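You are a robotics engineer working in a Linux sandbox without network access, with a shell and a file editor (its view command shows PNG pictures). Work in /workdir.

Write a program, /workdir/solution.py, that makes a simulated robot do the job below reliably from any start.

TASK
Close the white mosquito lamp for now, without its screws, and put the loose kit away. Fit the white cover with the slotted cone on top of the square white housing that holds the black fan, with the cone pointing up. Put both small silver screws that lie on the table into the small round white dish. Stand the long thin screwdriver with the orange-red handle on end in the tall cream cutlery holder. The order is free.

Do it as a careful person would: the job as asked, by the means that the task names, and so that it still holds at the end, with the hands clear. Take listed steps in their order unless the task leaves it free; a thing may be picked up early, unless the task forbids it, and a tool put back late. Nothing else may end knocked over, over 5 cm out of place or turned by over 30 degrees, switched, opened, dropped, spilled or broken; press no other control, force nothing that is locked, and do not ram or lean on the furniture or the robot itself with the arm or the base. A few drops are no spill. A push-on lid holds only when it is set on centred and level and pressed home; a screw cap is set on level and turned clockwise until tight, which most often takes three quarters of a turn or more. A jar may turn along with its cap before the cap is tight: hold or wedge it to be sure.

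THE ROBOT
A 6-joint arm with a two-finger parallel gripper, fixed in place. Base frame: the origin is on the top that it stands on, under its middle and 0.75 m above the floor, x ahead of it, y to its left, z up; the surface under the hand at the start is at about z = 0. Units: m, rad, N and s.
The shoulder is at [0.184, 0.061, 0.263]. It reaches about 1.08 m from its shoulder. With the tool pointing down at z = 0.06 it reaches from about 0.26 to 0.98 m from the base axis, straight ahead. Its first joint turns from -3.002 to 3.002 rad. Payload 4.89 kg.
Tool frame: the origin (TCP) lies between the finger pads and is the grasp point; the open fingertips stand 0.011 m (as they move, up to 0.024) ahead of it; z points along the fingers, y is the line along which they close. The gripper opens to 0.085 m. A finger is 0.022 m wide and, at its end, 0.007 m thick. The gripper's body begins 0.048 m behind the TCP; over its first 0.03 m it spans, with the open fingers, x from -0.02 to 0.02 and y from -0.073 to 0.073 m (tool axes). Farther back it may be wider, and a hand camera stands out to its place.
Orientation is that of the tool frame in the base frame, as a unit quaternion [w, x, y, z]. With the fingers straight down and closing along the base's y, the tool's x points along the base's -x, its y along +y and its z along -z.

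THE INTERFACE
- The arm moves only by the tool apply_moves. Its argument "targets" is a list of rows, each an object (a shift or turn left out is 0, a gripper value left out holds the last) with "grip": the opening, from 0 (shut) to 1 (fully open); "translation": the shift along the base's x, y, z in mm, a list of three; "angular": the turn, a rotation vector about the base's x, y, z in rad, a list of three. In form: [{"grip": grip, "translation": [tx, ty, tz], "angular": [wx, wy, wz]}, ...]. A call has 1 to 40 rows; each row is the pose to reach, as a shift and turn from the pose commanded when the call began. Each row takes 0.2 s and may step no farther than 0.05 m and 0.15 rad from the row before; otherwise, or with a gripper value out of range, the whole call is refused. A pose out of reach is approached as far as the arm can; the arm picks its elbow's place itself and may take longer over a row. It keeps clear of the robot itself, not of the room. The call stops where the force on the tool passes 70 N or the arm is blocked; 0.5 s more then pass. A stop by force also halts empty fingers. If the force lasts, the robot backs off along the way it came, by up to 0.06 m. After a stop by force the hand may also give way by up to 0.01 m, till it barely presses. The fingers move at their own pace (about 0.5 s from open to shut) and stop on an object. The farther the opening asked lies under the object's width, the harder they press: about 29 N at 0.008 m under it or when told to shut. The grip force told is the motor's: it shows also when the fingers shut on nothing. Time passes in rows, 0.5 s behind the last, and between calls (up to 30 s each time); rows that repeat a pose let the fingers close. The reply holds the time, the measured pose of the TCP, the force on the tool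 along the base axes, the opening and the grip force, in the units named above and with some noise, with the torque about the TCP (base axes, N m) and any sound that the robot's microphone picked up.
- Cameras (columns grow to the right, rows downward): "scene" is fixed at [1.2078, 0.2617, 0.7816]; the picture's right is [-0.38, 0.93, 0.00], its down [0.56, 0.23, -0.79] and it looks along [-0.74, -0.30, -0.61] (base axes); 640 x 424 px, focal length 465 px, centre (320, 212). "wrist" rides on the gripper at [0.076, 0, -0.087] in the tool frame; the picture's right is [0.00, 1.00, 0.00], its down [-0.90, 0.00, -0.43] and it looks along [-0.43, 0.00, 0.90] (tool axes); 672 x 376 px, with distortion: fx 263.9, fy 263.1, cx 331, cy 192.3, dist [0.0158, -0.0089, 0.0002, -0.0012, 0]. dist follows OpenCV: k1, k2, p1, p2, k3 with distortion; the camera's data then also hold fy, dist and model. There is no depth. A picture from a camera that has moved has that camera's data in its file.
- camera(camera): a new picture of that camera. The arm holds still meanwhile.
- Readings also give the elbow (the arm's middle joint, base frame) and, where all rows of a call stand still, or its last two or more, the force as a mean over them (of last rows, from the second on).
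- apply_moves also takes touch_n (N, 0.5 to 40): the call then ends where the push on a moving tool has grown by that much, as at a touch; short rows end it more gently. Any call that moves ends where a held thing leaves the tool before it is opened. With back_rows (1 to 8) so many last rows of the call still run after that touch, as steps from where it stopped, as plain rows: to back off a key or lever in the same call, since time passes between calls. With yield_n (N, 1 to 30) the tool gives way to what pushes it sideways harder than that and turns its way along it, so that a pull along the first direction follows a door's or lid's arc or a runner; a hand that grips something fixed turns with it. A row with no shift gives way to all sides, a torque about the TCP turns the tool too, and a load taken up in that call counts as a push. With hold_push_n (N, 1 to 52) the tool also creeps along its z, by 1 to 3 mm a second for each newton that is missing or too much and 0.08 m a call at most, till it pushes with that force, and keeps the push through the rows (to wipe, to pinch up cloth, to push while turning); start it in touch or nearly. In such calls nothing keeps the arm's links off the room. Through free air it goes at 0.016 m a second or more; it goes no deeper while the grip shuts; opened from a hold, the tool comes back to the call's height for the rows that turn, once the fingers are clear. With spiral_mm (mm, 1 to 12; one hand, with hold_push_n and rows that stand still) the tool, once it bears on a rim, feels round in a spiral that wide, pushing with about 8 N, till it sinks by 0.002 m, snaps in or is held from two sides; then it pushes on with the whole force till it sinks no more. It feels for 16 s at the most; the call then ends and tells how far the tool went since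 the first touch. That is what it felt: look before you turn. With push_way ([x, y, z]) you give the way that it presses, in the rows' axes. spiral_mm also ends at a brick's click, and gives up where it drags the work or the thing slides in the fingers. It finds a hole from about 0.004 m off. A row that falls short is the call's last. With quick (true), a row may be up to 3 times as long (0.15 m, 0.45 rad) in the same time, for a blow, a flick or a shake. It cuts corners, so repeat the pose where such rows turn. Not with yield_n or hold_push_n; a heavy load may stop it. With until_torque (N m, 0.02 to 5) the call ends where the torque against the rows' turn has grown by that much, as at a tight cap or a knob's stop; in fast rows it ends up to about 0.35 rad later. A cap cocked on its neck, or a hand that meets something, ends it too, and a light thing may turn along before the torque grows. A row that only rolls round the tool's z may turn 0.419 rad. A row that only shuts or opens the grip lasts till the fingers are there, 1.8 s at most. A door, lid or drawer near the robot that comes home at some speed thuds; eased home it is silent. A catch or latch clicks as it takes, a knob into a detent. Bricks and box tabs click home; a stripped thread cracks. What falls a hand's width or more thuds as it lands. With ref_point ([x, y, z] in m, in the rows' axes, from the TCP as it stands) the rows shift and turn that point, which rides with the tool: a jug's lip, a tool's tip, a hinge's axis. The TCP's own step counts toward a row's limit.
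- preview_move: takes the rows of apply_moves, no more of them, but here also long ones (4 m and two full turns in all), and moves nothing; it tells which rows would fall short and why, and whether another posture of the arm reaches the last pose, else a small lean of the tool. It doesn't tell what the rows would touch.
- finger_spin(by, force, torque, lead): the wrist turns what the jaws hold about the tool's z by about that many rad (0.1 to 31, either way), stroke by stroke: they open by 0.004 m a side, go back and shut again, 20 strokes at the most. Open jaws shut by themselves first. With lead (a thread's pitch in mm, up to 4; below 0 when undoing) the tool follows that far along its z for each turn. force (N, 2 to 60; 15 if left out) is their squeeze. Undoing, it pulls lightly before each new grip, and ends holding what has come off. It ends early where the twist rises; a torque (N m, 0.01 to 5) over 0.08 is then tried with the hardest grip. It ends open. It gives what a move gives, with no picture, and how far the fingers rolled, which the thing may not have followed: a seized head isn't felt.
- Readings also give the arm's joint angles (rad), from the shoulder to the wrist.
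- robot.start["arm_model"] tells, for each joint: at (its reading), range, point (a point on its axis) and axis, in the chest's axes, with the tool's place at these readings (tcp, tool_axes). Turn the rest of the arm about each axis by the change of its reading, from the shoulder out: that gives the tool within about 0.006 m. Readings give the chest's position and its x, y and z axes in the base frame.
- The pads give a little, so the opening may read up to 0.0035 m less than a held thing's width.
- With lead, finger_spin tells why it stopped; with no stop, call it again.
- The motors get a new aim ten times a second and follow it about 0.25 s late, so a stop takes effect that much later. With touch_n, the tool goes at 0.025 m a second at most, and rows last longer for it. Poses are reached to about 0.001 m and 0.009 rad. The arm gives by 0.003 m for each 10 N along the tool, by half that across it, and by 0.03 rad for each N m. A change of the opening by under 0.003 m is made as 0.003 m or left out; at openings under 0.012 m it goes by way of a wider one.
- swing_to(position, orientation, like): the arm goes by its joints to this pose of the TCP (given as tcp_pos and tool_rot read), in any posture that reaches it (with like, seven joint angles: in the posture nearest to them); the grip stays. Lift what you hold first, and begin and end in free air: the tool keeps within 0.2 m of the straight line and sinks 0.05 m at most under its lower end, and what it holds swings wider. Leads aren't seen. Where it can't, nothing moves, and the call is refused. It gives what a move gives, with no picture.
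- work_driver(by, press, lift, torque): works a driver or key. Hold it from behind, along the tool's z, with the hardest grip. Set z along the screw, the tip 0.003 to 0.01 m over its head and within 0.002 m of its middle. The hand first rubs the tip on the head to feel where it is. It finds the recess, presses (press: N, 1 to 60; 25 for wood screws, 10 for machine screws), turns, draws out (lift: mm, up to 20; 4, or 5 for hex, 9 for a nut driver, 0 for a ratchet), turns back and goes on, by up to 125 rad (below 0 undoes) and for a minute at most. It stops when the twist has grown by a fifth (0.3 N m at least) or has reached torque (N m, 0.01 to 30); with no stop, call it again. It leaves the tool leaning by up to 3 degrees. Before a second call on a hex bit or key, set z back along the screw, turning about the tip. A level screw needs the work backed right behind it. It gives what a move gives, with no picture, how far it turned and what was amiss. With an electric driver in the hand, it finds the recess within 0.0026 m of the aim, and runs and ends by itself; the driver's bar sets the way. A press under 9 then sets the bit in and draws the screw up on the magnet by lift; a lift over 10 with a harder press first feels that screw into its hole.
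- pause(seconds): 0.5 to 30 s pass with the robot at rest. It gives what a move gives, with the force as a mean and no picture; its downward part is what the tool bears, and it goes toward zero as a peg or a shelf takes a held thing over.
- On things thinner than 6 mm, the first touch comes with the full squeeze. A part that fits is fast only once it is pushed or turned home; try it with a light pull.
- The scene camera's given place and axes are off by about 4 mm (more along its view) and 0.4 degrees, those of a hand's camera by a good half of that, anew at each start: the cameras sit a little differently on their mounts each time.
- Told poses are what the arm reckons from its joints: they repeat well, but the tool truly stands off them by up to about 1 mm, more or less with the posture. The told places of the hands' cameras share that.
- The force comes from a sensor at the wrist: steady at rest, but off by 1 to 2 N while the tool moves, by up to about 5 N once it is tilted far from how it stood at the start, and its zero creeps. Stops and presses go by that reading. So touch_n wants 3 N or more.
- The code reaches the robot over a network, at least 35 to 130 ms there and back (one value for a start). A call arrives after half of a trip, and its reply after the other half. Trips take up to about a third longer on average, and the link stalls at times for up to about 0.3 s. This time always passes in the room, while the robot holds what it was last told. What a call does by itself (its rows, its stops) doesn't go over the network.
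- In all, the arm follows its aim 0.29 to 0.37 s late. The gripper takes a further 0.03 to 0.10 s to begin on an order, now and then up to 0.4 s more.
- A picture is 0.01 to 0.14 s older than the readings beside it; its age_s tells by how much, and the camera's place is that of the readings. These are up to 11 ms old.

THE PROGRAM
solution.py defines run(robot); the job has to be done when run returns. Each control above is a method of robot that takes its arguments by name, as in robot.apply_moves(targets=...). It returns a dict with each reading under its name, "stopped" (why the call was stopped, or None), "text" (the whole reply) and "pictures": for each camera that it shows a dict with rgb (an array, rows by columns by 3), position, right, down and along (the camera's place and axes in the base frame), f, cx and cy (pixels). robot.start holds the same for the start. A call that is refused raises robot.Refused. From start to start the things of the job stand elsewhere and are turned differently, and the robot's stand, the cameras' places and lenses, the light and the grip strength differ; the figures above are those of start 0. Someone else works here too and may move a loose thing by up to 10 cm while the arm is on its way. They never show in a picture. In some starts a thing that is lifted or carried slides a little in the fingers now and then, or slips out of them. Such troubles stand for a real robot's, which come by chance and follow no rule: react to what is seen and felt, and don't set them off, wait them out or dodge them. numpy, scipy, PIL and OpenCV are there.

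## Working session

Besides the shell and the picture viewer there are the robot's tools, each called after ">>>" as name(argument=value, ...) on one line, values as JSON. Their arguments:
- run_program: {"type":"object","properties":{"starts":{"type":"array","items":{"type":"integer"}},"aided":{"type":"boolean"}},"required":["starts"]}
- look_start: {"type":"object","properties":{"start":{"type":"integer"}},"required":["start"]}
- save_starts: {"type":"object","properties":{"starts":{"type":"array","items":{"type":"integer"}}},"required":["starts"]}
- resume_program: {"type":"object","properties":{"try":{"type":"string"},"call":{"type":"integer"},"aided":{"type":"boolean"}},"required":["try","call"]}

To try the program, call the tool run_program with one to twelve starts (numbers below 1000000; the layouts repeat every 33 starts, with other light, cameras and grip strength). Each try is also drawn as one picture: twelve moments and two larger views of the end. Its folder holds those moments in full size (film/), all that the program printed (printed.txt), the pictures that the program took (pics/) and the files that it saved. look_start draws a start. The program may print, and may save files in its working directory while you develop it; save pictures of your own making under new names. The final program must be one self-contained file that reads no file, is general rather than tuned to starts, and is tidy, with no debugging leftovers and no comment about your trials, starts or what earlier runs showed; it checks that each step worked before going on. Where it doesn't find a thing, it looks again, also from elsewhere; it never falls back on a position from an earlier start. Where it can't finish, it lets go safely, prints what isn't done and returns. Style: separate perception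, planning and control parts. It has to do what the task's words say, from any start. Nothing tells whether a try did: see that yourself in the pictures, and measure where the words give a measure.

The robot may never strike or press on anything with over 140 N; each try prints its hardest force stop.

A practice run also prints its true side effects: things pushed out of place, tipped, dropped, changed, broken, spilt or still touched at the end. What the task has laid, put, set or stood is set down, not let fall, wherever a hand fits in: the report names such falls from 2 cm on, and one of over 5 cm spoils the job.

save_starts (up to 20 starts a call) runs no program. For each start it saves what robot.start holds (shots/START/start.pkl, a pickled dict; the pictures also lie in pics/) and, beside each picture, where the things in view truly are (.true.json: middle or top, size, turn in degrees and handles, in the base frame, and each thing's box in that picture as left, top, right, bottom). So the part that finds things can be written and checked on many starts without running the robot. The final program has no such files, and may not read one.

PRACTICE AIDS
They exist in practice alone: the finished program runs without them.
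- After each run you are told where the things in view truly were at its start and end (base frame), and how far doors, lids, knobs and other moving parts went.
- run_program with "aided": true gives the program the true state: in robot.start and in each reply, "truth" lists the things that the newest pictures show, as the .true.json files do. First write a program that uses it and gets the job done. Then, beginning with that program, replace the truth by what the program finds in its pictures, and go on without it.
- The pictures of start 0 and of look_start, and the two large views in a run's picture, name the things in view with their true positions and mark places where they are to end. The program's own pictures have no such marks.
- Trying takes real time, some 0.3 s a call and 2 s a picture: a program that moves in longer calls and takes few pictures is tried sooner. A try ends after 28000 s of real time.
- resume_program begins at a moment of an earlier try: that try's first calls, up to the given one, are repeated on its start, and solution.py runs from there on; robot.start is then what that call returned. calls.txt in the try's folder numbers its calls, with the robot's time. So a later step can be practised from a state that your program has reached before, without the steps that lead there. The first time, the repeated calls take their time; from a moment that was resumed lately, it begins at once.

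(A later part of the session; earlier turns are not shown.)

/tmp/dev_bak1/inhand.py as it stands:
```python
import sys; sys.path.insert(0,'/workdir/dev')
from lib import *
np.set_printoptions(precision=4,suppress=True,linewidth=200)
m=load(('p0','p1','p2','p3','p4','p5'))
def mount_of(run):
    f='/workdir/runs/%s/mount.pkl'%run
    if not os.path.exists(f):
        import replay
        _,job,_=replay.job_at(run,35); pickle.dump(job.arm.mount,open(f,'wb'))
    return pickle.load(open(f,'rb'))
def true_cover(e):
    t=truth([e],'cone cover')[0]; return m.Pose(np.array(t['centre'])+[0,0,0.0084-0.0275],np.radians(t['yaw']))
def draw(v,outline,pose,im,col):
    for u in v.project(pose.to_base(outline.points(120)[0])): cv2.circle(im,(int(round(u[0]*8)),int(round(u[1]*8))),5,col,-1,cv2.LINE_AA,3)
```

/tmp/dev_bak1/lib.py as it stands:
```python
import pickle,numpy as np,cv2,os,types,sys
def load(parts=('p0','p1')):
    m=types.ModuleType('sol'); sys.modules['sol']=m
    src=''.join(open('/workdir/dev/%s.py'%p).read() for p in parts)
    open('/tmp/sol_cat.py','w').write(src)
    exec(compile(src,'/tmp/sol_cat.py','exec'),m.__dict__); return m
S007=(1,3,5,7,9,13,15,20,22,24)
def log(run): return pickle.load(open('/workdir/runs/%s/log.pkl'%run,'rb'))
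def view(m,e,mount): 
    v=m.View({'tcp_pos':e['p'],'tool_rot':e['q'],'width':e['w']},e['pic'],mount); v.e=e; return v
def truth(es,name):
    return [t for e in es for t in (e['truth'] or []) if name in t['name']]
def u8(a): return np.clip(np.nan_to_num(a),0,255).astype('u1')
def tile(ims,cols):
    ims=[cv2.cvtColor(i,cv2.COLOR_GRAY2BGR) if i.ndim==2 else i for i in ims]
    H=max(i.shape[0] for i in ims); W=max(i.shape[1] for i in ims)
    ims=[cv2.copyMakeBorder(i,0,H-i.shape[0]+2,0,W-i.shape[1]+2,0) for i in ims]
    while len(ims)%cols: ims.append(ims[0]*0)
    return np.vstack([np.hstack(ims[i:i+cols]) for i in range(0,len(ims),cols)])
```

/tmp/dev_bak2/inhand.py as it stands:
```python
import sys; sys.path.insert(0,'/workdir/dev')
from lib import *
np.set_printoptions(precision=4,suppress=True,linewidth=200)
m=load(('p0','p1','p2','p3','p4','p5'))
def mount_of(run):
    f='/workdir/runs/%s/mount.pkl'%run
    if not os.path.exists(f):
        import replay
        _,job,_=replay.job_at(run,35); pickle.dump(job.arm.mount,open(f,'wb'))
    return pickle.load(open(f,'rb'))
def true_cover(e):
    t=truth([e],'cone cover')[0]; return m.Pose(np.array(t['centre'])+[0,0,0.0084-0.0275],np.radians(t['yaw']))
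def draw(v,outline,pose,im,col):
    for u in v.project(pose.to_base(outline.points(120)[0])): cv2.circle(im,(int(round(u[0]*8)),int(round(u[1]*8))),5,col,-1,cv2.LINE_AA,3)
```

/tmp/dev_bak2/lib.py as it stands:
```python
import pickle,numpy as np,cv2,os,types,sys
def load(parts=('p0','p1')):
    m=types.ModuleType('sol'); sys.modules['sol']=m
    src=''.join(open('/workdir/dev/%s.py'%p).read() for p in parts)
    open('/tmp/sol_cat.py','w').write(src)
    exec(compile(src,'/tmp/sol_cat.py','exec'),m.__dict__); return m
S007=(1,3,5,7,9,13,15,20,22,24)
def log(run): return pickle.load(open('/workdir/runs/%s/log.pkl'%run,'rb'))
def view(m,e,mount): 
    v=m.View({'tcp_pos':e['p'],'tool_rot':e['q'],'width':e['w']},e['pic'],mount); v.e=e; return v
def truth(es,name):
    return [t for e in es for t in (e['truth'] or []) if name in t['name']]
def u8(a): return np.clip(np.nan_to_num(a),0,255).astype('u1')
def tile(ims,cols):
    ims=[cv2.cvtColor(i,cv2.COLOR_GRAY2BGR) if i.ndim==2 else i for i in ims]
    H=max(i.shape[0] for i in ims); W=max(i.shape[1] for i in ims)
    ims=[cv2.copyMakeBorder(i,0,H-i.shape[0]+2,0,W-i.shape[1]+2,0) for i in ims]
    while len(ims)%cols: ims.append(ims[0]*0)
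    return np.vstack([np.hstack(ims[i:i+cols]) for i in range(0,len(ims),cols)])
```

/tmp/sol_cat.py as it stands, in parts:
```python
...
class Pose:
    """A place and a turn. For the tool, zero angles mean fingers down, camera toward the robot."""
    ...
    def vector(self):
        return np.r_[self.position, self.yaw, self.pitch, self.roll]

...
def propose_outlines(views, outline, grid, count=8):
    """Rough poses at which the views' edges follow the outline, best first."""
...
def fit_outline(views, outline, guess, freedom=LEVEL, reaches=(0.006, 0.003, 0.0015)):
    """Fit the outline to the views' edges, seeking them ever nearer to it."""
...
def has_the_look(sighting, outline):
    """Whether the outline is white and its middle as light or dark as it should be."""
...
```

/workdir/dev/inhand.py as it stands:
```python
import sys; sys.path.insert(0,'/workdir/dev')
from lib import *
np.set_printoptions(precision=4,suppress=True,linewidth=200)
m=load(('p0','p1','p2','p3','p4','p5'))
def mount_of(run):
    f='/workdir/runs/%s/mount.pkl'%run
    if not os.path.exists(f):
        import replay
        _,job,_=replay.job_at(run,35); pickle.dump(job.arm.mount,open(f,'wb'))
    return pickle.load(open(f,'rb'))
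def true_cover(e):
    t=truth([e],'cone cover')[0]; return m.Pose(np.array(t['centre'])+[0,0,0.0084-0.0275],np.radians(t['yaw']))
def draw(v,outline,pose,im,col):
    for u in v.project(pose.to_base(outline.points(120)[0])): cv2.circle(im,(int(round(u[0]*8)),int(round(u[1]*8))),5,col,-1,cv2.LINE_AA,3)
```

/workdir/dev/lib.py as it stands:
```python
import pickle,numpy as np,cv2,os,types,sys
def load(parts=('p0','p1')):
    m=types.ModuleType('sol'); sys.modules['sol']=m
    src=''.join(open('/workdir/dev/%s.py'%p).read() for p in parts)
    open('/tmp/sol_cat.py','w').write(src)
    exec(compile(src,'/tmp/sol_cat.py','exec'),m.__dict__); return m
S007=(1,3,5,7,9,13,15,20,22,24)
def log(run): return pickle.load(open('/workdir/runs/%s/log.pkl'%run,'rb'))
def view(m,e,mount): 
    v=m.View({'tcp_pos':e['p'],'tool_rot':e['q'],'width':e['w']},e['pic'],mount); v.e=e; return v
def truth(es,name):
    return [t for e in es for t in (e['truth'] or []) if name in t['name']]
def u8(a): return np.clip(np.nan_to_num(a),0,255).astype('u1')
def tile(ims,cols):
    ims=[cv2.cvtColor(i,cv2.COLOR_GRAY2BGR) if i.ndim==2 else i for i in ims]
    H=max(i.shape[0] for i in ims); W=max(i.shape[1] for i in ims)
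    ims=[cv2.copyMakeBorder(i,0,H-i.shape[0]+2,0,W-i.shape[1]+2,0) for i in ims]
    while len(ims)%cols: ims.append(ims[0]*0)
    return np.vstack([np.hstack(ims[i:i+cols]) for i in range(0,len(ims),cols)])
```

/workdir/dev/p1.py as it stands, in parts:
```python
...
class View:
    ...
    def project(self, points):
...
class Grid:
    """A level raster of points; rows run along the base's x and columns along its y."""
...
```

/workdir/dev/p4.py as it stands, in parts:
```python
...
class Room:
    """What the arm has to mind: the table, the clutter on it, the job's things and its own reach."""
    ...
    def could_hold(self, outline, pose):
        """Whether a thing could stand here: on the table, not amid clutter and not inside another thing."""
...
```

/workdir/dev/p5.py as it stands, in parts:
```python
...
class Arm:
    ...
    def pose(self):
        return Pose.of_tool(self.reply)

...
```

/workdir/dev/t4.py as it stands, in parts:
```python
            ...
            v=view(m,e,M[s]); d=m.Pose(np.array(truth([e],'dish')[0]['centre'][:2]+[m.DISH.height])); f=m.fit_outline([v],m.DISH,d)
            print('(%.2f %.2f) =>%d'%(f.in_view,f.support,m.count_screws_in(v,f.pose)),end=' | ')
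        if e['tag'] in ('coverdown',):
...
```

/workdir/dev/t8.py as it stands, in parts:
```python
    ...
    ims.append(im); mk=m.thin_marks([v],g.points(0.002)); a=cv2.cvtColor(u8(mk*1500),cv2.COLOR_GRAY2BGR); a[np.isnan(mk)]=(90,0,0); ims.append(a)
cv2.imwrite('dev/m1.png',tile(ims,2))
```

>>> run_program(starts=[17,18,21,23,26,27,28,29], aided=true)

```text
start 17: the program ran to its end; ended at 305 s after 157 calls; force stops 0; side effects: none; picture: runs/023_start17/film.png
truly, at the start (base frame, m): slotted cone cover middle [0.524, -0.426, 0.027], turned -88.0 degrees; mosquito lamp housing middle [0.612, -0.218, 0.04], turned 87.0 degrees; small dish middle [0.64, 0.3, 0.011], turned 90.0 degrees; red screwdriver middle [0.641, 0.146, 0.006], turned 94.0 degrees; cutlery holder middle [0.543, 0.05, 0.11], turned 81.0 degrees; cook button middle [0.402, -0.364, 0.186], slid to -0.0 (shut 0.0, open 0.002); warm button middle [0.382, -0.386, 0.186], slid to -0.0 (shut 0.0, open 0.002); rice cooker lid middle [0.3, -0.279, 0.173], turned to 0.1 degrees (shut 0.0, open 88.0); stop button middle [0.242, -0.398, 0.186], slid to -0.0 (shut 0.0, open 0.002); rice cooker handle middle [0.284, -0.155, 0.13], turned to -0.0 degrees (shut 0.0, open 98.0)
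truly, at the end (base frame, m): slotted cone cover middle [0.612, -0.218, 0.101], turned -93.0 degrees; mosquito lamp housing middle [0.612, -0.218, 0.04], turned 87.0 degrees; long screw middle [0.646, 0.308, 0.006], turned -145.0 degrees; small dish middle [0.64, 0.3, 0.011], turned 90.0 degrees; long screw middle [0.632, 0.295, 0.006], turned -145.0 degrees; red screwdriver middle [0.566, 0.045, 0.113], turned 81.0 degrees; cutlery holder middle [0.543, 0.05, 0.11], turned 81.0 degrees; fan rotor middle [0.611, -0.217, 0.066], turned to 6.3 degrees (shut 0.0, open 360.0); lamp fan middle [0.611, -0.217, 0.065], turned 84.0 degrees; cook button middle [0.402, -0.364, 0.186], slid to -0.0 (shut 0.0, open 0.002); black screwdriver middle [0.625, -0.046, 0.011], turned -64.0 degrees; warm button middle [0.382, -0.386, 0.186], slid to -0.0 (shut 0.0, open 0.002); rice cooker lid middle [0.3, -0.279, 0.173], turned to 0.1 degrees (shut 0.0, open 88.0); rice cooker handle middle [0.284, -0.155, 0.13], turned to -0.0 degrees (shut 0.0, open 98.0); clear drip tray middle [0.543, 0.049, 0.013], turned 81.0 degrees; rice cooker middle [0.3, -0.275, 0.079], turned 97.0 degrees
truly, parts that move: cook button slides from 0 (shut) to 2 (open) mm: -0 at the start, -0 to -0 on the way, -0 at the end; warm button slides from 0 (shut) to 2 (open) mm: -0 at the start, -0 to -0 on the way, -0 at the end; rice cooker lid turns from 0 (shut) to 88 (open) degrees: 0.1 at the start, 0.1 to 0.1 on the way, 0.1 at the end; stop button slides from 0 (shut) to 2 (open) mm: -0 at the start, -0 to -0 on the way, -0 at the end; rice cooker handle turns from 0 (shut) to 98 (open) degrees: -0 at the start, -0 to -0 on the way, -0 at the end; fan rotor turns from 0 (shut) to 360 (open) degrees: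 5 at the start, 5 to 6.3 on the way, 6.3 at the end; hot air brush switch slides from 0 (shut) to 14 (open) mm: -0 at the start, -0 to -0 on the way, -0 at the end; power strip switch turns from -12 (shut) to 12 (open) degrees: 12 at the start, 12 to 12 on the way, 12 at the end
Done: stand the screwdriver in the cutlery holder
Done: put both screws into the dish
Done: fit the cover on the housing

start 18: the program ran to its end; ended at 293 s after 160 calls; force stops 0; side effects: none; picture: runs/023_start18/film.png
truly, at the start (base frame, m): slotted cone cover middle [0.624, -0.442, 0.027], turned -85.0 degrees; mosquito lamp housing middle [0.612, -0.219, 0.04], turned 87.0 degrees; long screw middle [0.58, -0.109, 0.002], turned 90.0 degrees; small dish middle [0.674, 0.263, 0.011], turned 77.0 degrees; red screwdriver middle [0.641, 0.146, 0.006], turned 94.0 degrees; cutlery holder middle [0.543, 0.05, 0.11], turned 81.0 degrees; hot air brush switch middle [0.45, 0.133, 0.048], slid to -0.0 (shut 0.0, open 0.014); vented catch box middle [0.35, 0.27, 0.031], turned 98.0 degrees; hot air brush middle [0.443, 0.119, 0.024], turned 92.0 degrees
truly, at the end (base frame, m): slotted cone cover middle [0.611, -0.219, 0.101], turned -93.0 degrees; mosquito lamp housing middle [0.611, -0.219, 0.04], turned 87.0 degrees; long screw middle [0.685, 0.261, 0.006], turned 147.0 degrees; small dish middle [0.674, 0.263, 0.011], turned 77.0 degrees; long screw middle [0.667, 0.268, 0.006], turned 145.0 degrees; red screwdriver middle [0.566, 0.045, 0.113], turned 81.0 degrees; cutlery holder middle [0.543, 0.05, 0.11], turned 81.0 degrees; fan rotor middle [0.611, -0.218, 0.066], turned to 7.0 degrees (shut 0.0, open 360.0); lamp fan middle [0.611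, -0.218, 0.065], turned 84.0 degrees; cook button middle [0.402, -0.364, 0.186], slid to -0.0 (shut 0.0, open 0.002); black screwdriver middle [0.625, -0.047, 0.011], turned -64.0 degrees; rice cooker lid middle [0.3, -0.279, 0.173], turned to 0.1 degrees (shut 0.0, open 88.0); rice cooker handle middle [0.284, -0.155, 0.13], turned to -0.0 degrees (shut 0.0, open 98.0); clear drip tray middle [0.543, 0.049, 0.013], turned 81.0 degrees; rice cooker middle [0.299, -0.276, 0.079], turned 97.0 degrees
truly, parts that move: hot air brush switch slides from 0 (shut) to 14 (open) mm: -0 at the start, -0 to -0 on the way, -0 at the end; cook button slides from 0 (shut) to 2 (open) mm: -0 at the start, -0 to -0 on the way, -0 at the end; rice cooker lid turns from 0 (shut) to 88 (open) degrees: 0.1 at the start, 0.1 to 0.1 on the way, 0.1 at the end; rice cooker handle turns from 0 (shut) to 98 (open) degrees: -0 at the start, -0 to -0 on the way, -0 at the end; fan rotor turns from 0 (shut) to 360 (open) degrees: 5 at the start, 5 to 7 on the way, 7 at the end; warm button slides from 0 (shut) to 2 (open) mm: -0 at the start, -0 to -0 on the way, -0 at the end; stop button slides from 0 (shut) to 2 (open) mm: -0 at the start, -0 to -0 on the way, -0 at the end; power strip switch turns from -12 (shut) to 12 (open) degrees: 12 at the start, 12 to 12 on the way, 12 at the end
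Done: stand the screwdriver in the cutlery holder
Done: put both screws into the dish
Done: fit the cover on the housing

start 21: the program ran to its end; ended at 275 s after 147 calls; force stops 0; side effects: none; picture: runs/023_start21/film.png
truly, at the start (base frame, m): slotted cone cover middle [0.577, -0.357, 0.027], turned 14.0 degrees; mosquito lamp housing middle [0.612, -0.218, 0.04], turned 87.0 degrees; long screw middle [0.58, -0.108, 0.002], turned 90.0 degrees; small dish middle [0.64, 0.3, 0.011], turned 90.0 degrees; red screwdriver middle [0.641, 0.146, 0.006], turned 94.0 degrees; cutlery holder middle [0.543, 0.05, 0.11], turned 81.0 degrees; hot air brush switch middle [0.45, 0.133, 0.048], slid to -0.0 (shut 0.0, open 0.014); hot air brush middle [0.443, 0.12, 0.024], turned 92.0 degrees; marker cap middle [0.463, 0.076, 0.008], turned -39.0 degrees; clear drip tray middle [0.543, 0.049, 0.013], turned 81.0 degrees; green marker middle [0.433, 0.04, 0.008], turned -39.0 degrees; rice cooker handle middle [0.284, -0.155, 0.13], turned to -0.0 degrees (shut 0.0, open 98.0)
truly, at the end (base frame, m): slotted cone cover middle [0.612, -0.218, 0.101], turned 87.0 degrees; mosquito lamp housing middle [0.612, -0.218, 0.04], turned 87.0 degrees; small dish middle [0.64, 0.3, 0.011], turned 90.0 degrees; red screwdriver middle [0.566, 0.047, 0.113], turned 81.0 degrees; cutlery holder middle [0.543, 0.05, 0.11], turned 81.0 degrees; fan rotor middle [0.612, -0.218, 0.066], turned to 5.6 degrees (shut 0.0, open 360.0); lamp fan middle [0.612, -0.218, 0.065], turned 84.0 degrees; cook button middle [0.402, -0.364, 0.186], slid to -0.0 (shut 0.0, open 0.002); warm button middle [0.382, -0.386, 0.186], slid to -0.0 (shut 0.0, open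 0.002); black screwdriver middle [0.625, -0.046, 0.011], turned -64.0 degrees; rice cooker lid middle [0.3, -0.279, 0.173], turned to 0.1 degrees (shut 0.0, open 88.0); rice cooker handle middle [0.284, -0.155, 0.13], turned to -0.0 degrees (shut 0.0, open 98.0); clear drip tray middle [0.543, 0.049, 0.013], turned 81.0 degrees; rice cooker middle [0.3, -0.275, 0.079], turned 97.0 degrees; green marker middle [0.433, 0.04, 0.008], turned -39.0 degrees
truly, parts that move: hot air brush switch slides from 0 (shut) to 14 (open) mm: -0 at the start, -0 to -0 on the way, -0 at the end; rice cooker handle turns from 0 (shut) to 98 (open) degrees: -0 at the start, -0 to -0 on the way, -0 at the end; cook button slides from 0 (shut) to 2 (open) mm: -0 at the start, -0 to -0 on the way, -0 at the end; warm button slides from 0 (shut) to 2 (open) mm: -0 at the start, -0 to -0 on the way, -0 at the end; rice cooker lid turns from 0 (shut) to 88 (open) degrees: 0.1 at the start, 0.1 to 0.1 on the way, 0.1 at the end; stop button slides from 0 (shut) to 2 (open) mm: -0 at the start, -0 to -0 on the way, -0 at the end; fan rotor turns from 0 (shut) to 360 (open) degrees: 5 at the start, 5 to 5.6 on the way, 5.6 at the end; power strip switch turns from -12 (shut) to 12 (open) degrees: 12 at the start, 12 to 12 on the way, 12 at the end
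Done: stand the screwdriver in the cutlery holder
Done: put both screws into the dish
Done: fit the cover on the housing

start 23: the program ran to its end; ended at 320 s after 180 calls; force stops 0; side effects: none; picture: runs/023_start23/film.png
truly, at the start (base frame, m): slotted cone cover middle [0.674, -0.313, 0.027], turned 72.0 degrees; mosquito lamp housing middle [0.612, -0.169, 0.04], turned 87.0 degrees; small dish middle [0.681, 0.325, 0.011], turned 166.0 degrees; red screwdriver middle [0.641, 0.196, 0.006], turned 94.0 degrees; cutlery holder middle [0.543, 0.1, 0.11], turned 81.0 degrees
truly, at the end (base frame, m): slotted cone cover middle [0.612, -0.168, 0.101], turned 87.0 degrees; mosquito lamp housing middle [0.612, -0.168, 0.04], turned 87.0 degrees; long screw middle [0.691, 0.323, 0.006], turned 149.0 degrees; small dish middle [0.681, 0.325, 0.011], turned 166.0 degrees; long screw middle [0.673, 0.331, 0.006], turned 147.0 degrees; red screwdriver middle [0.565, 0.095, 0.113], turned 81.0 degrees; cutlery holder middle [0.543, 0.1, 0.11], turned 81.0 degrees; fan rotor middle [0.611, -0.168, 0.066], turned to 5.3 degrees (shut 0.0, open 360.0); lamp fan middle [0.611, -0.168, 0.065], turned 84.0 degrees; cook button middle [0.402, -0.314, 0.186], slid to -0.0 (shut 0.0, open 0.002); black screwdriver middle [0.625, 0.003, 0.011], turned -64.0 degrees; warm button middle [0.382, -0.336, 0.186], slid to -0.0 (shut 0.0, open 0.002); rice cooker lid middle [0.3, -0.229, 0.173], turned to 0.1 degrees (shut 0.0, open 88.0); rice cooker handle middle [0.284, -0.105, 0.13], turned to -0.0 degrees (shut 0.0, open 98.0); clear drip tray middle [0.543, 0.099, 0.013], turned 81.0 degrees; rice cooker middle [0.299, -0.226, 0.079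], turned 97.0 degrees
truly, parts that move: cook button slides from 0 (shut) to 2 (open) mm: -0 at the start, -0 to -0 on the way, -0 at the end; warm button slides from 0 (shut) to 2 (open) mm: -0 at the start, -0 to -0 on the way, -0 at the end; rice cooker lid turns from 0 (shut) to 88 (open) degrees: 0.1 at the start, 0.1 to 0.1 on the way, 0.1 at the end; lid release button slides from 0 (shut) to 4 (open) mm: -0 at the start, -0 to -0 on the way, -0 at the end; stop button slides from 0 (shut) to 2 (open) mm: -0 at the start, -0 to -0 on the way, -0 at the end; rice cooker handle turns from 0 (shut) to 98 (open) degrees: -0 at the start, -0 to -0 on the way, -0 at the end; fan rotor turns from 0 (shut) to 360 (open) degrees: 5 at the start, 5 to 5.3 on the way, 5.3 at the end; hot air brush switch slides from 0 (shut) to 14 (open) mm: -0 at the start, -0 to -0 on the way, -0 at the end
  the holder was not found
Done: stand the screwdriver in the cutlery holder
Done: put both screws into the dish
Done: fit the cover on the housing

start 26: the program ran to its end; ended at 290 s after 155 calls; force stops 0; side effects: none; picture: runs/023_start26/film.png
truly, at the start (base frame, m): slotted cone cover middle [0.63, -0.36, 0.027], turned 90.0 degrees; mosquito lamp housing middle [0.612, -0.218, 0.04], turned 87.0 degrees; small dish middle [0.64, 0.3, 0.011], turned 90.0 degrees; red screwdriver middle [0.641, 0.146, 0.006], turned 94.0 degrees; cutlery holder middle [0.543, 0.05, 0.11], turned 81.0 degrees
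truly, at the end (base frame, m): slotted cone cover middle [0.612, -0.217, 0.101], turned 87.0 degrees; mosquito lamp housing middle [0.612, -0.217, 0.04], turned 87.0 degrees; small dish middle [0.64, 0.3, 0.011], turned 90.0 degrees; red screwdriver middle [0.565, 0.044, 0.113], turned 81.0 degrees; cutlery holder middle [0.543, 0.05, 0.11], turned 81.0 degrees; fan rotor middle [0.611, -0.217, 0.066], turned to 6.1 degrees (shut 0.0, open 360.0); lamp fan middle [0.611, -0.217, 0.065], turned 84.0 degrees; cook button middle [0.402, -0.364, 0.186], slid to -0.0 (shut 0.0, open 0.002); black screwdriver middle [0.625, -0.046, 0.011], turned -64.0 degrees; rice cooker lid middle [0.3, -0.279, 0.173], turned to 0.1 degrees (shut 0.0, open 88.0); rice cooker handle middle [0.284, -0.155, 0.13], turned to -0.0 degrees (shut 0.0, open 98.0); clear drip tray middle [0.543, 0.049, 0.013], turned 81.0 degrees; rice cooker middle [0.3, -0.275, 0.079], turned 97.0 degrees; green marker middle [0.433, 0.04, 0.008], turned -39.0 degrees
truly, parts that move: cook button slides from 0 (shut) to 2 (open) mm: -0 at the start, -0 to -0 on the way, -0 at the end; warm button slides from 0 (shut) to 2 (open) mm: -0 at the start, -0 to -0 on the way, -0 at the end; rice cooker lid turns from 0 (shut) to 88 (open) degrees: 0.1 at the start, 0.1 to 0.1 on the way, 0.1 at the end; stop button slides from 0 (shut) to 2 (open) mm: -0 at the start, -0 to -0 on the way, -0 at the end; rice cooker handle turns from 0 (shut) to 98 (open) degrees: -0 at the start, -0 to -0 on the way, -0 at the end; fan rotor turns from 0 (shut) to 360 (open) degrees: 5 at the start, 5 to 6.1 on the way, 6.1 at the end; hot air brush switch slides from 0 (shut) to 14 (open) mm: -0 at the start, -0 to -0 on the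 way, -0 at the end; power strip switch turns from -12 (shut) to 12 (open) degrees: 12 at the start, 12 to 12 on the way, 12 at the end
Done: stand the screwdriver in the cutlery holder
Done: put both screws into the dish
Done: fit the cover on the housing

start 27: the program ran to its end; ended at 285 s after 154 calls; force stops 0; side effects: none; picture: runs/023_start27/film.png
truly, at the start (base frame, m): slotted cone cover middle [0.63, -0.41, 0.027], turned 90.0 degrees; mosquito lamp housing middle [0.612, -0.268, 0.04], turned 87.0 degrees; small dish middle [0.64, 0.25, 0.011], turned 90.0 degrees; red screwdriver middle [0.641, 0.096, 0.006], turned 94.0 degrees; cutlery holder middle [0.543, 0.0, 0.11], turned 81.0 degrees; hot air brush switch middle [0.45, 0.083, 0.048], slid to -0.0 (shut 0.0, open 0.014)
truly, at the end (base frame, m): slotted cone cover middle [0.611, -0.269, 0.101], turned 87.0 degrees; mosquito lamp housing middle [0.611, -0.269, 0.04], turned 87.0 degrees; small dish middle [0.64, 0.25, 0.011], turned 90.0 degrees; red screwdriver middle [0.565, -0.005, 0.113], turned 81.0 degrees; cutlery holder middle [0.543, 0.0, 0.11], turned 81.0 degrees; fan rotor middle [0.611, -0.268, 0.066], turned to 5.4 degrees (shut 0.0, open 360.0); lamp fan middle [0.611, -0.268, 0.065], turned 84.0 degrees; cook button middle [0.402, -0.414, 0.186], slid to -0.0 (shut 0.0, open 0.002); black screwdriver middle [0.625, -0.096, 0.011], turned -64.0 degrees; rice cooker lid middle [0.3, -0.329, 0.173], turned to 0.1 degrees (shut 0.0, open 88.0); rice cooker handle middle [0.284, -0.205, 0.13], turned to -0.0 degrees (shut 0.0, open 98.0); clear drip tray middle [0.543, -0.001, 0.013], turned 81.0 degrees; rice cooker middle [0.3, -0.325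, 0.079], turned 97.0 degrees; green marker middle [0.433, -0.01, 0.008], turned -39.0 degrees
truly, parts that move: hot air brush switch slides from 0 (shut) to 14 (open) mm: -0 at the start, -0 to -0 on the way, -0 at the end; cook button slides from 0 (shut) to 2 (open) mm: -0 at the start, -0 to -0 on the way, -0 at the end; rice cooker lid turns from 0 (shut) to 88 (open) degrees: 0.1 at the start, 0.1 to 0.1 on the way, 0.1 at the end; stop button slides from 0 (shut) to 2 (open) mm: -0 at the start, -0 to -0 on the way, -0 at the end; rice cooker handle turns from 0 (shut) to 98 (open) degrees: -0 at the start, -0 to -0 on the way, -0 at the end; fan rotor turns from 0 (shut) to 360 (open) degrees: 5 at the start, 5 to 5.4 on the way, 5.4 at the end; warm button slides from 0 (shut) to 2 (open) mm: -0 at the start, -0 to -0 on the way, -0 at the end; top second parts cabinet drawer slides from 0 (shut) to 109 (open) mm: 0 at the start, 0 to 0 on the way, 0 at the end
Done: stand the screwdriver in the cutlery holder
Done: put both screws into the dish
Done: fit the cover on the housing

start 28: the program ran to its end; ended at 302 s after 162 calls; force stops 0; side effects: none; picture: runs/023_start28/film.png
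truly, at the start (base frame, m): slotted cone cover middle [0.63, -0.36, 0.027], turned 90.0 degrees; mosquito lamp housing middle [0.612, -0.219, 0.04], turned 87.0 degrees; small dish middle [0.64, 0.3, 0.011], turned 90.0 degrees; red screwdriver middle [0.641, 0.146, 0.006], turned 94.0 degrees; cutlery holder middle [0.543, 0.05, 0.11], turned 81.0 degrees; vented catch box middle [0.35, 0.27, 0.031], turned 98.0 degrees; hot air brush switch middle [0.45, 0.133, 0.048], slid to -0.0 (shut 0.0, open 0.014)
truly, at the end (base frame, m): slotted cone cover middle [0.611, -0.217, 0.101], turned 87.0 degrees; mosquito lamp housing middle [0.611, -0.217, 0.04], turned 87.0 degrees; small dish middle [0.64, 0.3, 0.011], turned 90.0 degrees; red screwdriver middle [0.566, 0.045, 0.113], turned 81.0 degrees; cutlery holder middle [0.543, 0.05, 0.11], turned 81.0 degrees; fan rotor middle [0.611, -0.216, 0.066], turned to 6.3 degrees (shut 0.0, open 360.0); lamp fan middle [0.611, -0.216, 0.065], turned 84.0 degrees; black screwdriver middle [0.625, -0.047, 0.011], turned -64.0 degrees; rice cooker lid middle [0.3, -0.279, 0.173], turned to 0.1 degrees (shut 0.0, open 88.0); rice cooker handle middle [0.284, -0.155, 0.13], turned to -0.0 degrees (shut 0.0, open 98.0); clear drip tray middle [0.543, 0.049, 0.013], turned 81.0 degrees; rice cooker middle [0.299, -0.276, 0.079], turned 97.0 degrees
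truly, parts that move: hot air brush switch slides from 0 (shut) to 14 (open) mm: -0 at the start, -0 to -0 on the way, -0 at the end; cook button slides from 0 (shut) to 2 (open) mm: -0 at the start, -0 to -0 on the way, -0 at the end; warm button slides from 0 (shut) to 2 (open) mm: -0 at the start, -0 to -0 on the way, -0 at the end; rice cooker lid turns from 0 (shut) to 88 (open) degrees: 0.1 at the start, 0.1 to 0.1 on the way, 0.1 at the end; stop button slides from 0 (shut) to 2 (open) mm: -0 at the start, -0 to -0 on the way, -0 at the end; rice cooker handle turns from 0 (shut) to 98 (open) degrees: -0 at the start, -0 to -0 on the way, -0 at the end; fan rotor turns from 0 (shut) to 360 (open) degrees: 5 at the start, 5 to 6.3 on the way, 6.3 at the end; power strip switch turns from -12 (shut) to 12 (open) degrees: 12 at the start, 12 to 12 on the way, 12 at the end
Done: stand the screwdriver in the cutlery holder
Done: put both screws into the dish
Done: fit the cover on the housing

start 29: the program ran to its end; ended at 293 s after 152 calls; force stops 0; side effects: none; picture: runs/023_start29/film.png
truly, at the start (base frame, m): slotted cone cover middle [0.63, -0.36, 0.027], turned 90.0 degrees; mosquito lamp housing middle [0.612, -0.219, 0.04], turned 87.0 degrees; small dish middle [0.64, 0.3, 0.011], turned 90.0 degrees; red screwdriver middle [0.641, 0.146, 0.006], turned 94.0 degrees; cutlery holder middle [0.543, 0.05, 0.11], turned 81.0 degrees; cook button middle [0.402, -0.364, 0.186], slid to -0.0 (shut 0.0, open 0.002); warm button middle [0.382, -0.386, 0.186], slid to -0.0 (shut 0.0, open 0.002); rice cooker lid middle [0.3, -0.279, 0.173], turned to 0.1 degrees (shut 0.0, open 88.0); stop button middle [0.242, -0.398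, 0.186], slid to -0.0 (shut 0.0, open 0.002); rice cooker handle middle [0.284, -0.155, 0.13], turned to -0.0 degrees (shut 0.0, open 98.0); fan lead middle [0.573, -0.19, 0.078]; rice cooker middle [0.299, -0.276, 0.079], turned 97.0 degrees; fan rotor middle [0.611, -0.218, 0.066], turned to 5.0 degrees (shut 0.0, open 360.0); lamp fan middle [0.611, -0.218, 0.065], turned 84.0 degrees
truly, at the end (base frame, m): slotted cone cover middle [0.612, -0.219, 0.101], turned 87.0 degrees; mosquito lamp housing middle [0.612, -0.219, 0.04], turned 87.0 degrees; small dish middle [0.64, 0.3, 0.011], turned 90.0 degrees; red screwdriver middle [0.566, 0.045, 0.113], turned 81.0 degrees; cutlery holder middle [0.543, 0.05, 0.11], turned 81.0 degrees; fan rotor middle [0.612, -0.219, 0.066], turned to 5.5 degrees (shut 0.0, open 360.0); lamp fan middle [0.612, -0.219, 0.065], turned 84.0 degrees; black screwdriver middle [0.625, -0.047, 0.011], turned -64.0 degrees; rice cooker lid middle [0.3, -0.279, 0.173], turned to 0.1 degrees (shut 0.0, open 88.0); rice cooker handle middle [0.284, -0.155, 0.13], turned to -0.0 degrees (shut 0.0, open 98.0); clear drip tray middle [0.543, 0.049, 0.013], turned 81.0 degrees; rice cooker middle [0.299, -0.276, 0.079], turned 97.0 degrees
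truly, parts that move: cook button slides from 0 (shut) to 2 (open) mm: -0 at the start, -0 to -0 on the way, -0 at the end; warm button slides from 0 (shut) to 2 (open) mm: -0 at the start, -0 to -0 on the way, -0 at the end; rice cooker lid turns from 0 (shut) to 88 (open) degrees: 0.1 at the start, 0.1 to 0.1 on the way, 0.1 at the end; stop button slides from 0 (shut) to 2 (open) mm: -0 at the start, -0 to -0 on the way, -0 at the end; rice cooker handle turns from 0 (shut) to 98 (open) degrees: -0 at the start, -0 to -0 on the way, -0 at the end; fan rotor turns from 0 (shut) to 360 (open) degrees: 5 at the start, 5 to 5.5 on the way, 5.5 at the end; hot air brush switch slides from 0 (shut) to 14 (open) mm: -0 at the start, -0 to -0 on the way, -0 at the end; power strip switch turns from -12 (shut) to 12 (open) degrees: 12 at the start, 12 to 12 on the way, 12 at the end
Done: stand the screwdriver in the cutlery holder
Done: put both screws into the dish
Done: fit the cover on the housing
```

```bash
cd /workdir && cat > dev/check.py <<'E'
"""One line a run: end state from the logged truth, and what was printed."""
import sys; sys.path.insert(0,'/workdir/dev')
from lib import *
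for r in sorted(os.listdir('runs')):
    if not any(r.startswith(a) for a in sys.argv[1:]): continue
    L=log(r); last=lambda n:next((truth([e],n) for e in L[::-1] if len(truth([e],n))>=(2 if 'long' in n else 1)),[])
    d=last('small dish'); S=last('long screw')
    s=' '.join('%.0f/%.0f'%(np.linalg.norm(np.subtract(t['centre'],d[0]['centre'])[:2])*1e3,t['centre'][2]*1e3) for t in S) if d else ''
    pr=[l.strip() for l in open('runs/%s/printed.txt'%r) if not l.startswith('Done')]
    print(r,'t%.0f n%d'%(L[-1]['t'],len(L)),'screws',s,'heard',[e['heard'] for e in L if e['heard']],'pics',sum(e['call']=='camera' for e in L),'cpu%.0f'%L[-1]['cpu'],pr)
E
python3 dev/check.py 023; python3 dev/show.py 023_start23 28 100 +holder +red | cut -c1-170; python3 dev/show.py 020_start22 pick_cover 16 +cover | cut -c1-170
```

```text
023_start17 t305 n157 screws 10/6 9/6 heard ['snap'] pics 34 cpu30 []
023_start18 t293 n160 screws 11/6 9/6 heard ['snap'] pics 36 cpu27 []
023_start21 t275 n147 screws 10/6 11/6 heard ['snap'] pics 32 cpu26 []
023_start23 t320 n180 screws 10/6 10/6 heard ['snap'] pics 42 cpu41 ['the holder was not found']
023_start26 t290 n155 screws 10/6 10/6 heard ['snap'] pics 34 cpu30 []
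023_start27 t285 n154 screws 11/6 10/6 heard ['snap'] pics 34 cpu27 []
023_start28 t302 n162 screws 10/6 11/6 heard ['snap'] pics 36 cpu28 []
023_start29 t293 n152 screws 10/6 12/6 heard ['snap'] pics 33 cpu26 []
66 survey/look cam 451.4 -472.6 315.3 -50 34 w85 F-0.9   |543 100 110 y81 t0 |641 196 6 y94 t92
67 lying_d/go  451.4 -472.6 315.3 -50 34 w54 F-0.9   |543 100 110 y81 t0 |641 196 6 y94 t92
68 lying_d/go  665.3 195.6 153.1 0 0 w54 F-0.3   |543 100 110 y81 t0 |641 196 6 y94 t92
70 lying_d/look cam 665.3 195.6 153.0 -0 0 w54 F-0.1   |543 100 110 y81 t0 |641 196 6 y94 t92
71 pick_dr/go  665.3 195.6 153.1 -0 0 w30 F-0.1   |543 100 110 y81 t0 |641 196 6 y94 t92
72 pick_dr/go  724.0 201.2 54.8 4 40 w30 F0.6   |543 100 110 y81 t0 |641 196 6 y94 t92
74 pick_dr/check_p/look cam 724.0 201.2 55.0 4 40 w30 F0.8   |543 100 110 y81 t0 |641 196 6 y94 t92
75 pick_dr/touch_d/feel  724.3 201.9 25.1 4 40 w30 F1.4  the force on the tool  |543 100 110 y81 t0 |641 196 6 y94 t92
76 pick_dr  724.3 201.8 26.1 4 40 w30 F1.0   |543 100 110 y81 t0 |641 196 6 y94 t92
78 pick_dr/check_p/look cam 724.3 201.8 26.1 4 40 w30 F0.8   |543 100 110 y81 t0 |641 196 6 y94 t92
79 pick_dr/take/grasp  724.4 201.8 26.1 4 40 w18 F0.9   |543 100 110 y81 t0 |641 196 6 y94 t92
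80 pick_dr/take  724.6 201.8 55.9 4 40 w18 F-0.1   |543 100 110 y81 t0 |641 196 36 y94 t92
81 put_dri/go  558.7 96.0 397.3 -9 -39 w18 F-1.5   |543 100 110 y81 t0 |563 95 311 y81 t172
82 put_dri/touch_d/feel  558.6 96.6 364.4 -9 -39 w18 F-1.2   |543 100 110 y81 t0 |562 96 278 y81 t171
84 put_dri/look cam 558.6 96.6 364.3 -9 -39 w18 F-1.1   |543 100 110 y81 t0 |562 96 278 y81 t171
85 put_dri/touch_d/feel  558.8 96.2 243.2 -9 -39 w18 F-1.0   |543 100 110 y81 t0 |562 96 157 y81 t171
86 put_dri/touch_d/feel  558.7 96.4 199.5 -9 -39 w18 F-0.1  the force on the tool  |543 100 110 y81 t0 |562 96 114 y82 t171
87 put_dri/let_go/release  558.7 96.4 199.5 -9 -39 w30 F-0.5   |543 100 110 y81 t0 |565 95 113 y81 t169
88 put_dri/let_go  527.5 101.6 257.9 -9 -39 w30 F-1.1   |543 100 110 y81 t0 |565 95 113 y81 t169
89 go  576.6 99.1 282.4 0 -0 w30 F0.0   |543 100 110 y81 t0 |565 95 113 y81 t169
90 go  576.6 99.1 282.3 0 -0 w54 F0.2   |543 100 110 y81 t0 |565 95 113 y81 t169
92 look cam 576.6 99.1 282.3 0 -0 w54 F0.2   |543 100 110 y81 t0 |565 95 113 y81 t169
93 look_in/go  729.3 325.0 64.7 0 0 w54 F0.3   |543 100 110 y81 t0 |565 95 113 y81 t169
95 look_in/look cam 729.3 324.9 65.0 0 0 w54 F0.2   |543 100 110 y81 t0 |565 95 113 y81 t169
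96 lying_s/go  684.9 -58.9 85.0 0 0 w54 F0.2   |543 100 110 y81 t0 |565 95 113 y81 t169
98 lying_s/look cam 684.9 -58.8 85.0 0 0 w54 F-0.2   |543 100 110 y81 t0 |565 95 113 y81 t169
99 carry_s/go  684.9 -58.8 85.1 0 0 w18 F-0.1   |543 100 110 y81 t0 |565 95 113 y81 t169
122 pick_co/go  508.5 -505.3 102.2 69 0 w54 F0.4   |571 -436 27 y-4 t0
124 pick_co/check_p/look cam 508.5 -505.3 102.2 69 0 w54 F0.4   |571 -436 27 y-4 t0
125 tuck_le/go  649.7 -218.6 162.8 0 0 w54 F0.0   |571 -436 27 y-4 t0
127 tuck_le/look cam 649.6 -218.9 162.9 0 0 w54 F-0.1   |571 -436 27 y-4 t0
128 locate/go  540.4 -505.4 120.9 -0 -0 w54 F-0.2   |571 -436 27 y-4 t0
130 locate/look cam 540.5 -505.2 121.0 -0 -0 w54 F-0.1   |571 -436 27 y-4 t0
131 pick_co/go  571.7 -436.9 102.5 69 0 w54 F0.2   |571 -436 27 y-4 t0
133 pick_co/check_p/look cam 571.5 -437.1 102.6 69 0 w54 F-0.1   |571 -436 27 y-4 t0
134 pick_co/touch_d/feel  571.2 -437.1 72.4 69 0 w54 F0.1   |571 -436 27 y-4 t0
136 pick_co/check_p/look cam 571.2 -437.1 72.5 69 0 w54 F0.3   |571 -436 27 y-4 t0
137 pick_co/take/grasp  570.3 -436.9 72.2 69 0 w32 F0.6   |570 -436 27 y-4 t0
```

```bash
cd /workdir && python3 dev/show.py 020_start22 136 146 +cover | cut -c1-170; sed -n 138,146p runs/020_start22/calls.txt | cut -c1-150; cat > dev/t10.py <<'E'
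import sys; sys.path.insert(0,'/workdir/dev')
from inhand import *
sh=np.array([0.06,0,0.263])
def area(step): return m.Grid(sh+[0.15,-0.75,0],sh+[0.85,0.75,0],step)
run=sys.argv[1]; L=log(run); es=[e for e in L[:25] if e['call']=='camera']
vs=[view(m,e,np.zeros(6)) for e in es]; room=m.Room(sh,area(0.005),vs,{}); o=m.HOLDER
for g in m.propose_outlines(vs,o,area(0.002)):
    j=m.fit_outline(vs,o,g); s=m.fit_outline([j.view],o,j.pose)
    print(g.vector[:4],j.pose.vector[:4],vs.index(j.view),'%.2f %.2f'%(s.in_view,s.support),m.has_the_look(s,o),room.could_hold(o,j.pose))
t=truth(es,'cutlery')[0]; P=m.Pose(np.array([*t['centre'][:2],o.height]),np.radians(t['yaw']))
ims=[]
for v in vs:
    s=m.fit_outline([v],o,P); print('%.2f %.2f'%(s.in_view,s.support))
    im=cv2.cvtColor(v.e['pic']['rgb'],cv2.COLOR_RGB2BGR).copy(); u=v.project(P.position).astype(int)
    if s.in_view>0.5: ims.append(cv2.resize(im[max(u[1]-70,0):u[1]+70,max(u[0]-70,0):u[0]+70],None,fx=3,fy=3))
cv2.imwrite('dev/m1.png',tile(ims,4))
E
python3 dev/t10.py 023_start23
```

```text
136 pick_co/check_p/look cam 571.2 -437.1 72.5 69 0 w54 F0.3   |571 -436 27 y-4 t0
137 pick_co/take/grasp  570.3 -436.9 72.2 69 0 w32 F0.6   |570 -436 27 y-4 t0
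138 pick_co/take  571.0 -436.5 101.7 69 0 w32 F-1.0   |571 -436 57 y-4 t0
139 seat_co/go  567.9 -388.2 177.1 22 0 w26 F-0.8  the held thing left t thud |569 -323 32 y13 t4
140 survey/go  376.2 -382.5 343.4 -50 -0 w26 F-0.1   |566 -318 27 y5 t0
138 248.4 s apply_moves
139 249.6 s apply_moves
140 252.5 s apply_moves
141 256.0 s apply_moves
142 257.6 s apply_moves
143 258.6 s apply_moves
144 259.7 s pause
145 259.7 s camera
146 261.9 s apply_moves
[0.364  0.616  0.1791 0.    ] [ 0.3659  0.6146  0.1791 -0.0026] 3 0.87 0.77 True False
[0.378  0.536  0.1791 1.309 ] [0.3791 0.5339 0.1791 1.275 ] 3 1.00 0.49 True True
[0.546  0.096  0.1791 1.3963] [0.5431 0.0959 0.1791 1.4087] 6 1.00 0.59 True True
[0.36   0.486  0.1791 1.5708] [0.3584 0.4855 0.1791 1.5172] 4 1.00 0.53 False True
[ 0.44   -0.044   0.1791  2.7925] [ 0.4399 -0.0424  0.1791  2.8094] 6 0.97 0.52 False True
[0.31   0.462  0.1791 1.309 ] [0.3099 0.4594 0.1791 1.325 ] 3 1.00 0.55 False True
[0.55   0.508  0.1791 1.0472] [0.5479 0.5091 0.1791 0.993 ] 2 0.39 0.45 True True
[ 0.438  -0.106   0.1791  2.1817] [ 0.4374 -0.1059  0.1791  2.1666] 6 1.00 0.44 False True
0.00 0.00
1.00 0.63
1.00 0.63
1.00 0.48
1.00 0.42
1.00 0.59
1.00 0.57
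0.00 0.00
```

View /workdir/dev/m1.png

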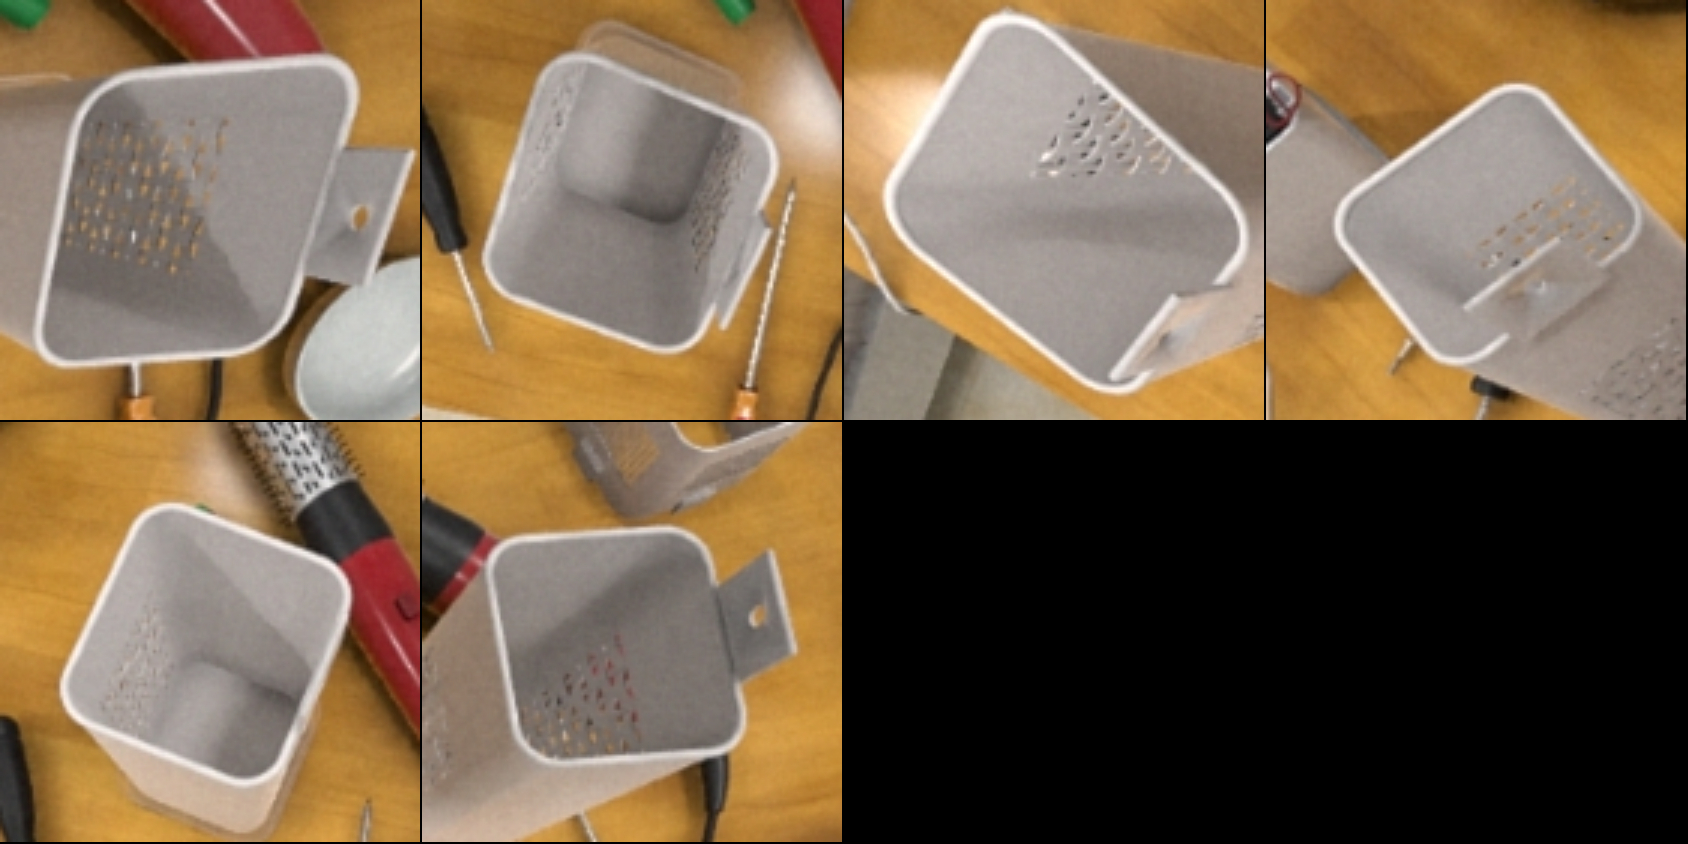

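```bash
cd /workdir && cat > dev/t11.py <<'E'
import sys; sys.path.insert(0,'/workdir/dev')
from inhand import *
def one(run):
    L=log(run); es=[e for e in L[:25] if e['call']=='camera']; mo=mount_of(run); s=run+' %s %s'%((mo[:3]*1e3).round(1),np.degrees(mo[3:]).round(2))
    for o,name in ((m.HOUSING,'housing'),(m.HOLDER,'cutlery'),(m.DISH,'small dish'),(m.COVER,'cone cover')):
        t=truth(es,name)[0]; P=m.Pose(np.array([*t['centre'][:2],o.height]),np.radians(t['yaw'])); s+=' |'
        for mount in (np.zeros(6),mo):
            vs=[view(m,e,mount) for e in es]; j=m.fit_outline(vs,o,P); a=m.fit_outline([j.view],o,j.pose); s+=' %.2f'%a.support
            if not mount.any(): b=m.fit_outline([j.view],o,j.pose,m.LEVEL+[0,0,0.002,0,0,0,0]); s+='(%.2f)'%b.support
    return s
if __name__=='__main__':
    from multiprocessing import Pool
    with Pool(2) as p: print('\n'.join(p.map(one,sys.argv[1:])))
E
python3 dev/t11.py $(ls runs | grep -E '^(019|020|022|023)') | grep -v '^Done\|^  '
```

```text
019_start11 [4.4 3.6 1.1] [-0.08  0.15  0.08] | 0.92(0.91) 0.93 | 0.50(0.76) 0.55 | 1.00(1.00) 1.00 | 1.00(1.00) 1.00
019_start12 [1.  2.4 0.7] [-0.39 -0.27  0.12] | 0.87(0.87) 0.89 | 0.51(0.62) 0.55 | 1.00(1.00) 1.00 | 1.00(1.00) 1.00
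019_start14 [1.  0.8 2.8] [ 0.12  0.14 -0.1 ] | 0.97(0.98) 0.97 | 0.52(0.68) 0.57 | 1.00(1.00) 1.00 | 0.98(0.99) 0.99
019_start16 [ 2.2  1.3 -0.7] [-0.26  0.12 -0.05] | 0.97(0.97) 0.96 | 0.63(0.62) 0.63 | 1.00(1.00) 1.00 | 0.84(0.84) 0.84
019_start2 [ 1.1  2.5 -2.4] [-0.17  0.04 -0.03] | 0.89(0.89) 0.88 | 0.53(0.70) 0.53 | 1.00(1.00) 1.00 | 1.00(1.00) 1.00
019_start4 [-1.3 -1.4  1. ] [-0.22  0.38 -0.03] | 0.90(0.90) 0.92 | 0.53(0.75) 0.53 | 1.00(1.00) 1.00 | 1.00(1.00) 1.00
020_start15 [3.5 0.9 0.4] [ 0.03 -0.03  0.01] | 0.88(0.88) 0.88 | 0.56(0.55) 0.56 | 1.00(1.00) 1.00 | 0.88(0.87) 0.88
020_start16 [ 2.   1.4 -0.7] [-0.24  0.11 -0.05] | 0.97(0.97) 0.97 | 0.62(0.64) 0.65 | 1.00(1.00) 1.00 | 0.84(0.84) 0.84
020_start19 [-0.9  0.2 -1.1] [-0.25 -0.03 -0.12] | 0.89(0.89) 0.90 | 0.49(0.77) 0.47 | 1.00(1.00) 1.00 | 1.00(1.00) 1.00
020_start22 [ 0.4 -2.7  2.1] [-0.12  0.08 -0.04] | 0.88(0.88) 0.90 | 0.57(0.76) 0.56 | 1.00(1.00) 1.00 | 1.00(1.00) 1.00
020_start25 [-1.3 -0.9  3.6] [0.07 0.05 0.04] | 0.97(0.97) 0.95 | 0.62(0.63) 0.57 | 1.00(1.00) 1.00 | 1.00(1.00) 1.00
020_start7 [ 0.5 -0.2 -2.3] [ 0.03 -0.16  0.19] | 0.90(0.91) 0.90 | 0.55(0.70) 0.57 | 1.00(1.00) 1.00 | 0.95(0.95) 0.96
022_start19 [-1.1  0.2 -1.2] [-0.27 -0.02 -0.11] | 0.88(0.88) 0.86 | 0.49(0.71) 0.49 | 1.00(1.00) 1.00 | 1.00(1.00) 1.00
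022_start22 [ 0.5 -2.7  2.2] [-0.13  0.06 -0.07] | 0.88(0.87) 0.88 | 0.51(0.72) 0.53 | 1.00(1.00) 1.00 | 1.00(1.00) 1.00
022_start25 [-1.3 -0.9  3.6] [0.05 0.04 0.06] | 0.96(0.96) 0.97 | 0.57(0.62) 0.58 | 1.00(1.00) 1.00 | 1.00(1.00) 1.00
023_start17 [ 0.8 -2.3 -0.9] [ 0.01 -0.07  0.4 ] | 0.94(0.95) 0.93 | 0.49(0.62) 0.58 | 1.00(1.00) 1.00 | 1.00(1.00) 1.00
023_start18 [-1.4 -0.9 -1.5] [ 0.01  0.28 -0.28] | 0.95(0.95) 0.95 | 0.52(0.77) 0.57 | 1.00(1.00) 1.00 | 1.00(1.00) 1.00
023_start21 [ 0.6  1.3 -2.1] [-0.03 -0.1   0.04] | 0.89(0.88) 0.88 | 0.53(0.68) 0.52 | 1.00(1.00) 1.00 | 1.00(1.00) 1.00
023_start23 [ 1.5 -0.4 -7.3] [0.03 0.   0.  ] | 0.93(0.93) 0.96 | 0.63(0.72) 0.55 | 0.98(0.98) 1.00 | 0.94(0.95) 0.99
023_start26 [-0.7 -0.6  4.6] [-0.44  0.12 -0.01] | 0.92(0.92) 0.94 | 0.54(0.63) 0.54 | 1.00(1.00) 1.00 | 1.00(1.00) 1.00
023_start27 [ 1.4 -0.9  1.1] [-0.26 -0.09 -0.13] | 0.92(0.93) 0.93 | 0.57(0.58) 0.58 | 1.00(1.00) 1.00 | 1.00(1.00) 1.00
023_start28 [0.6 1.  1.2] [0.16 0.1  0.2 ] | 0.91(0.92) 0.98 | 0.55(0.67) 0.55 | 1.00(1.00) 1.00 | 1.00(1.00) 1.00
023_start29 [-1.   1.4  1.9] [ 0.07 -0.09 -0.13] | 0.88(0.88) 0.89 | 0.47(0.47) 0.48 | 1.00(1.00) 1.00 | 1.00(1.00) 1.00
```

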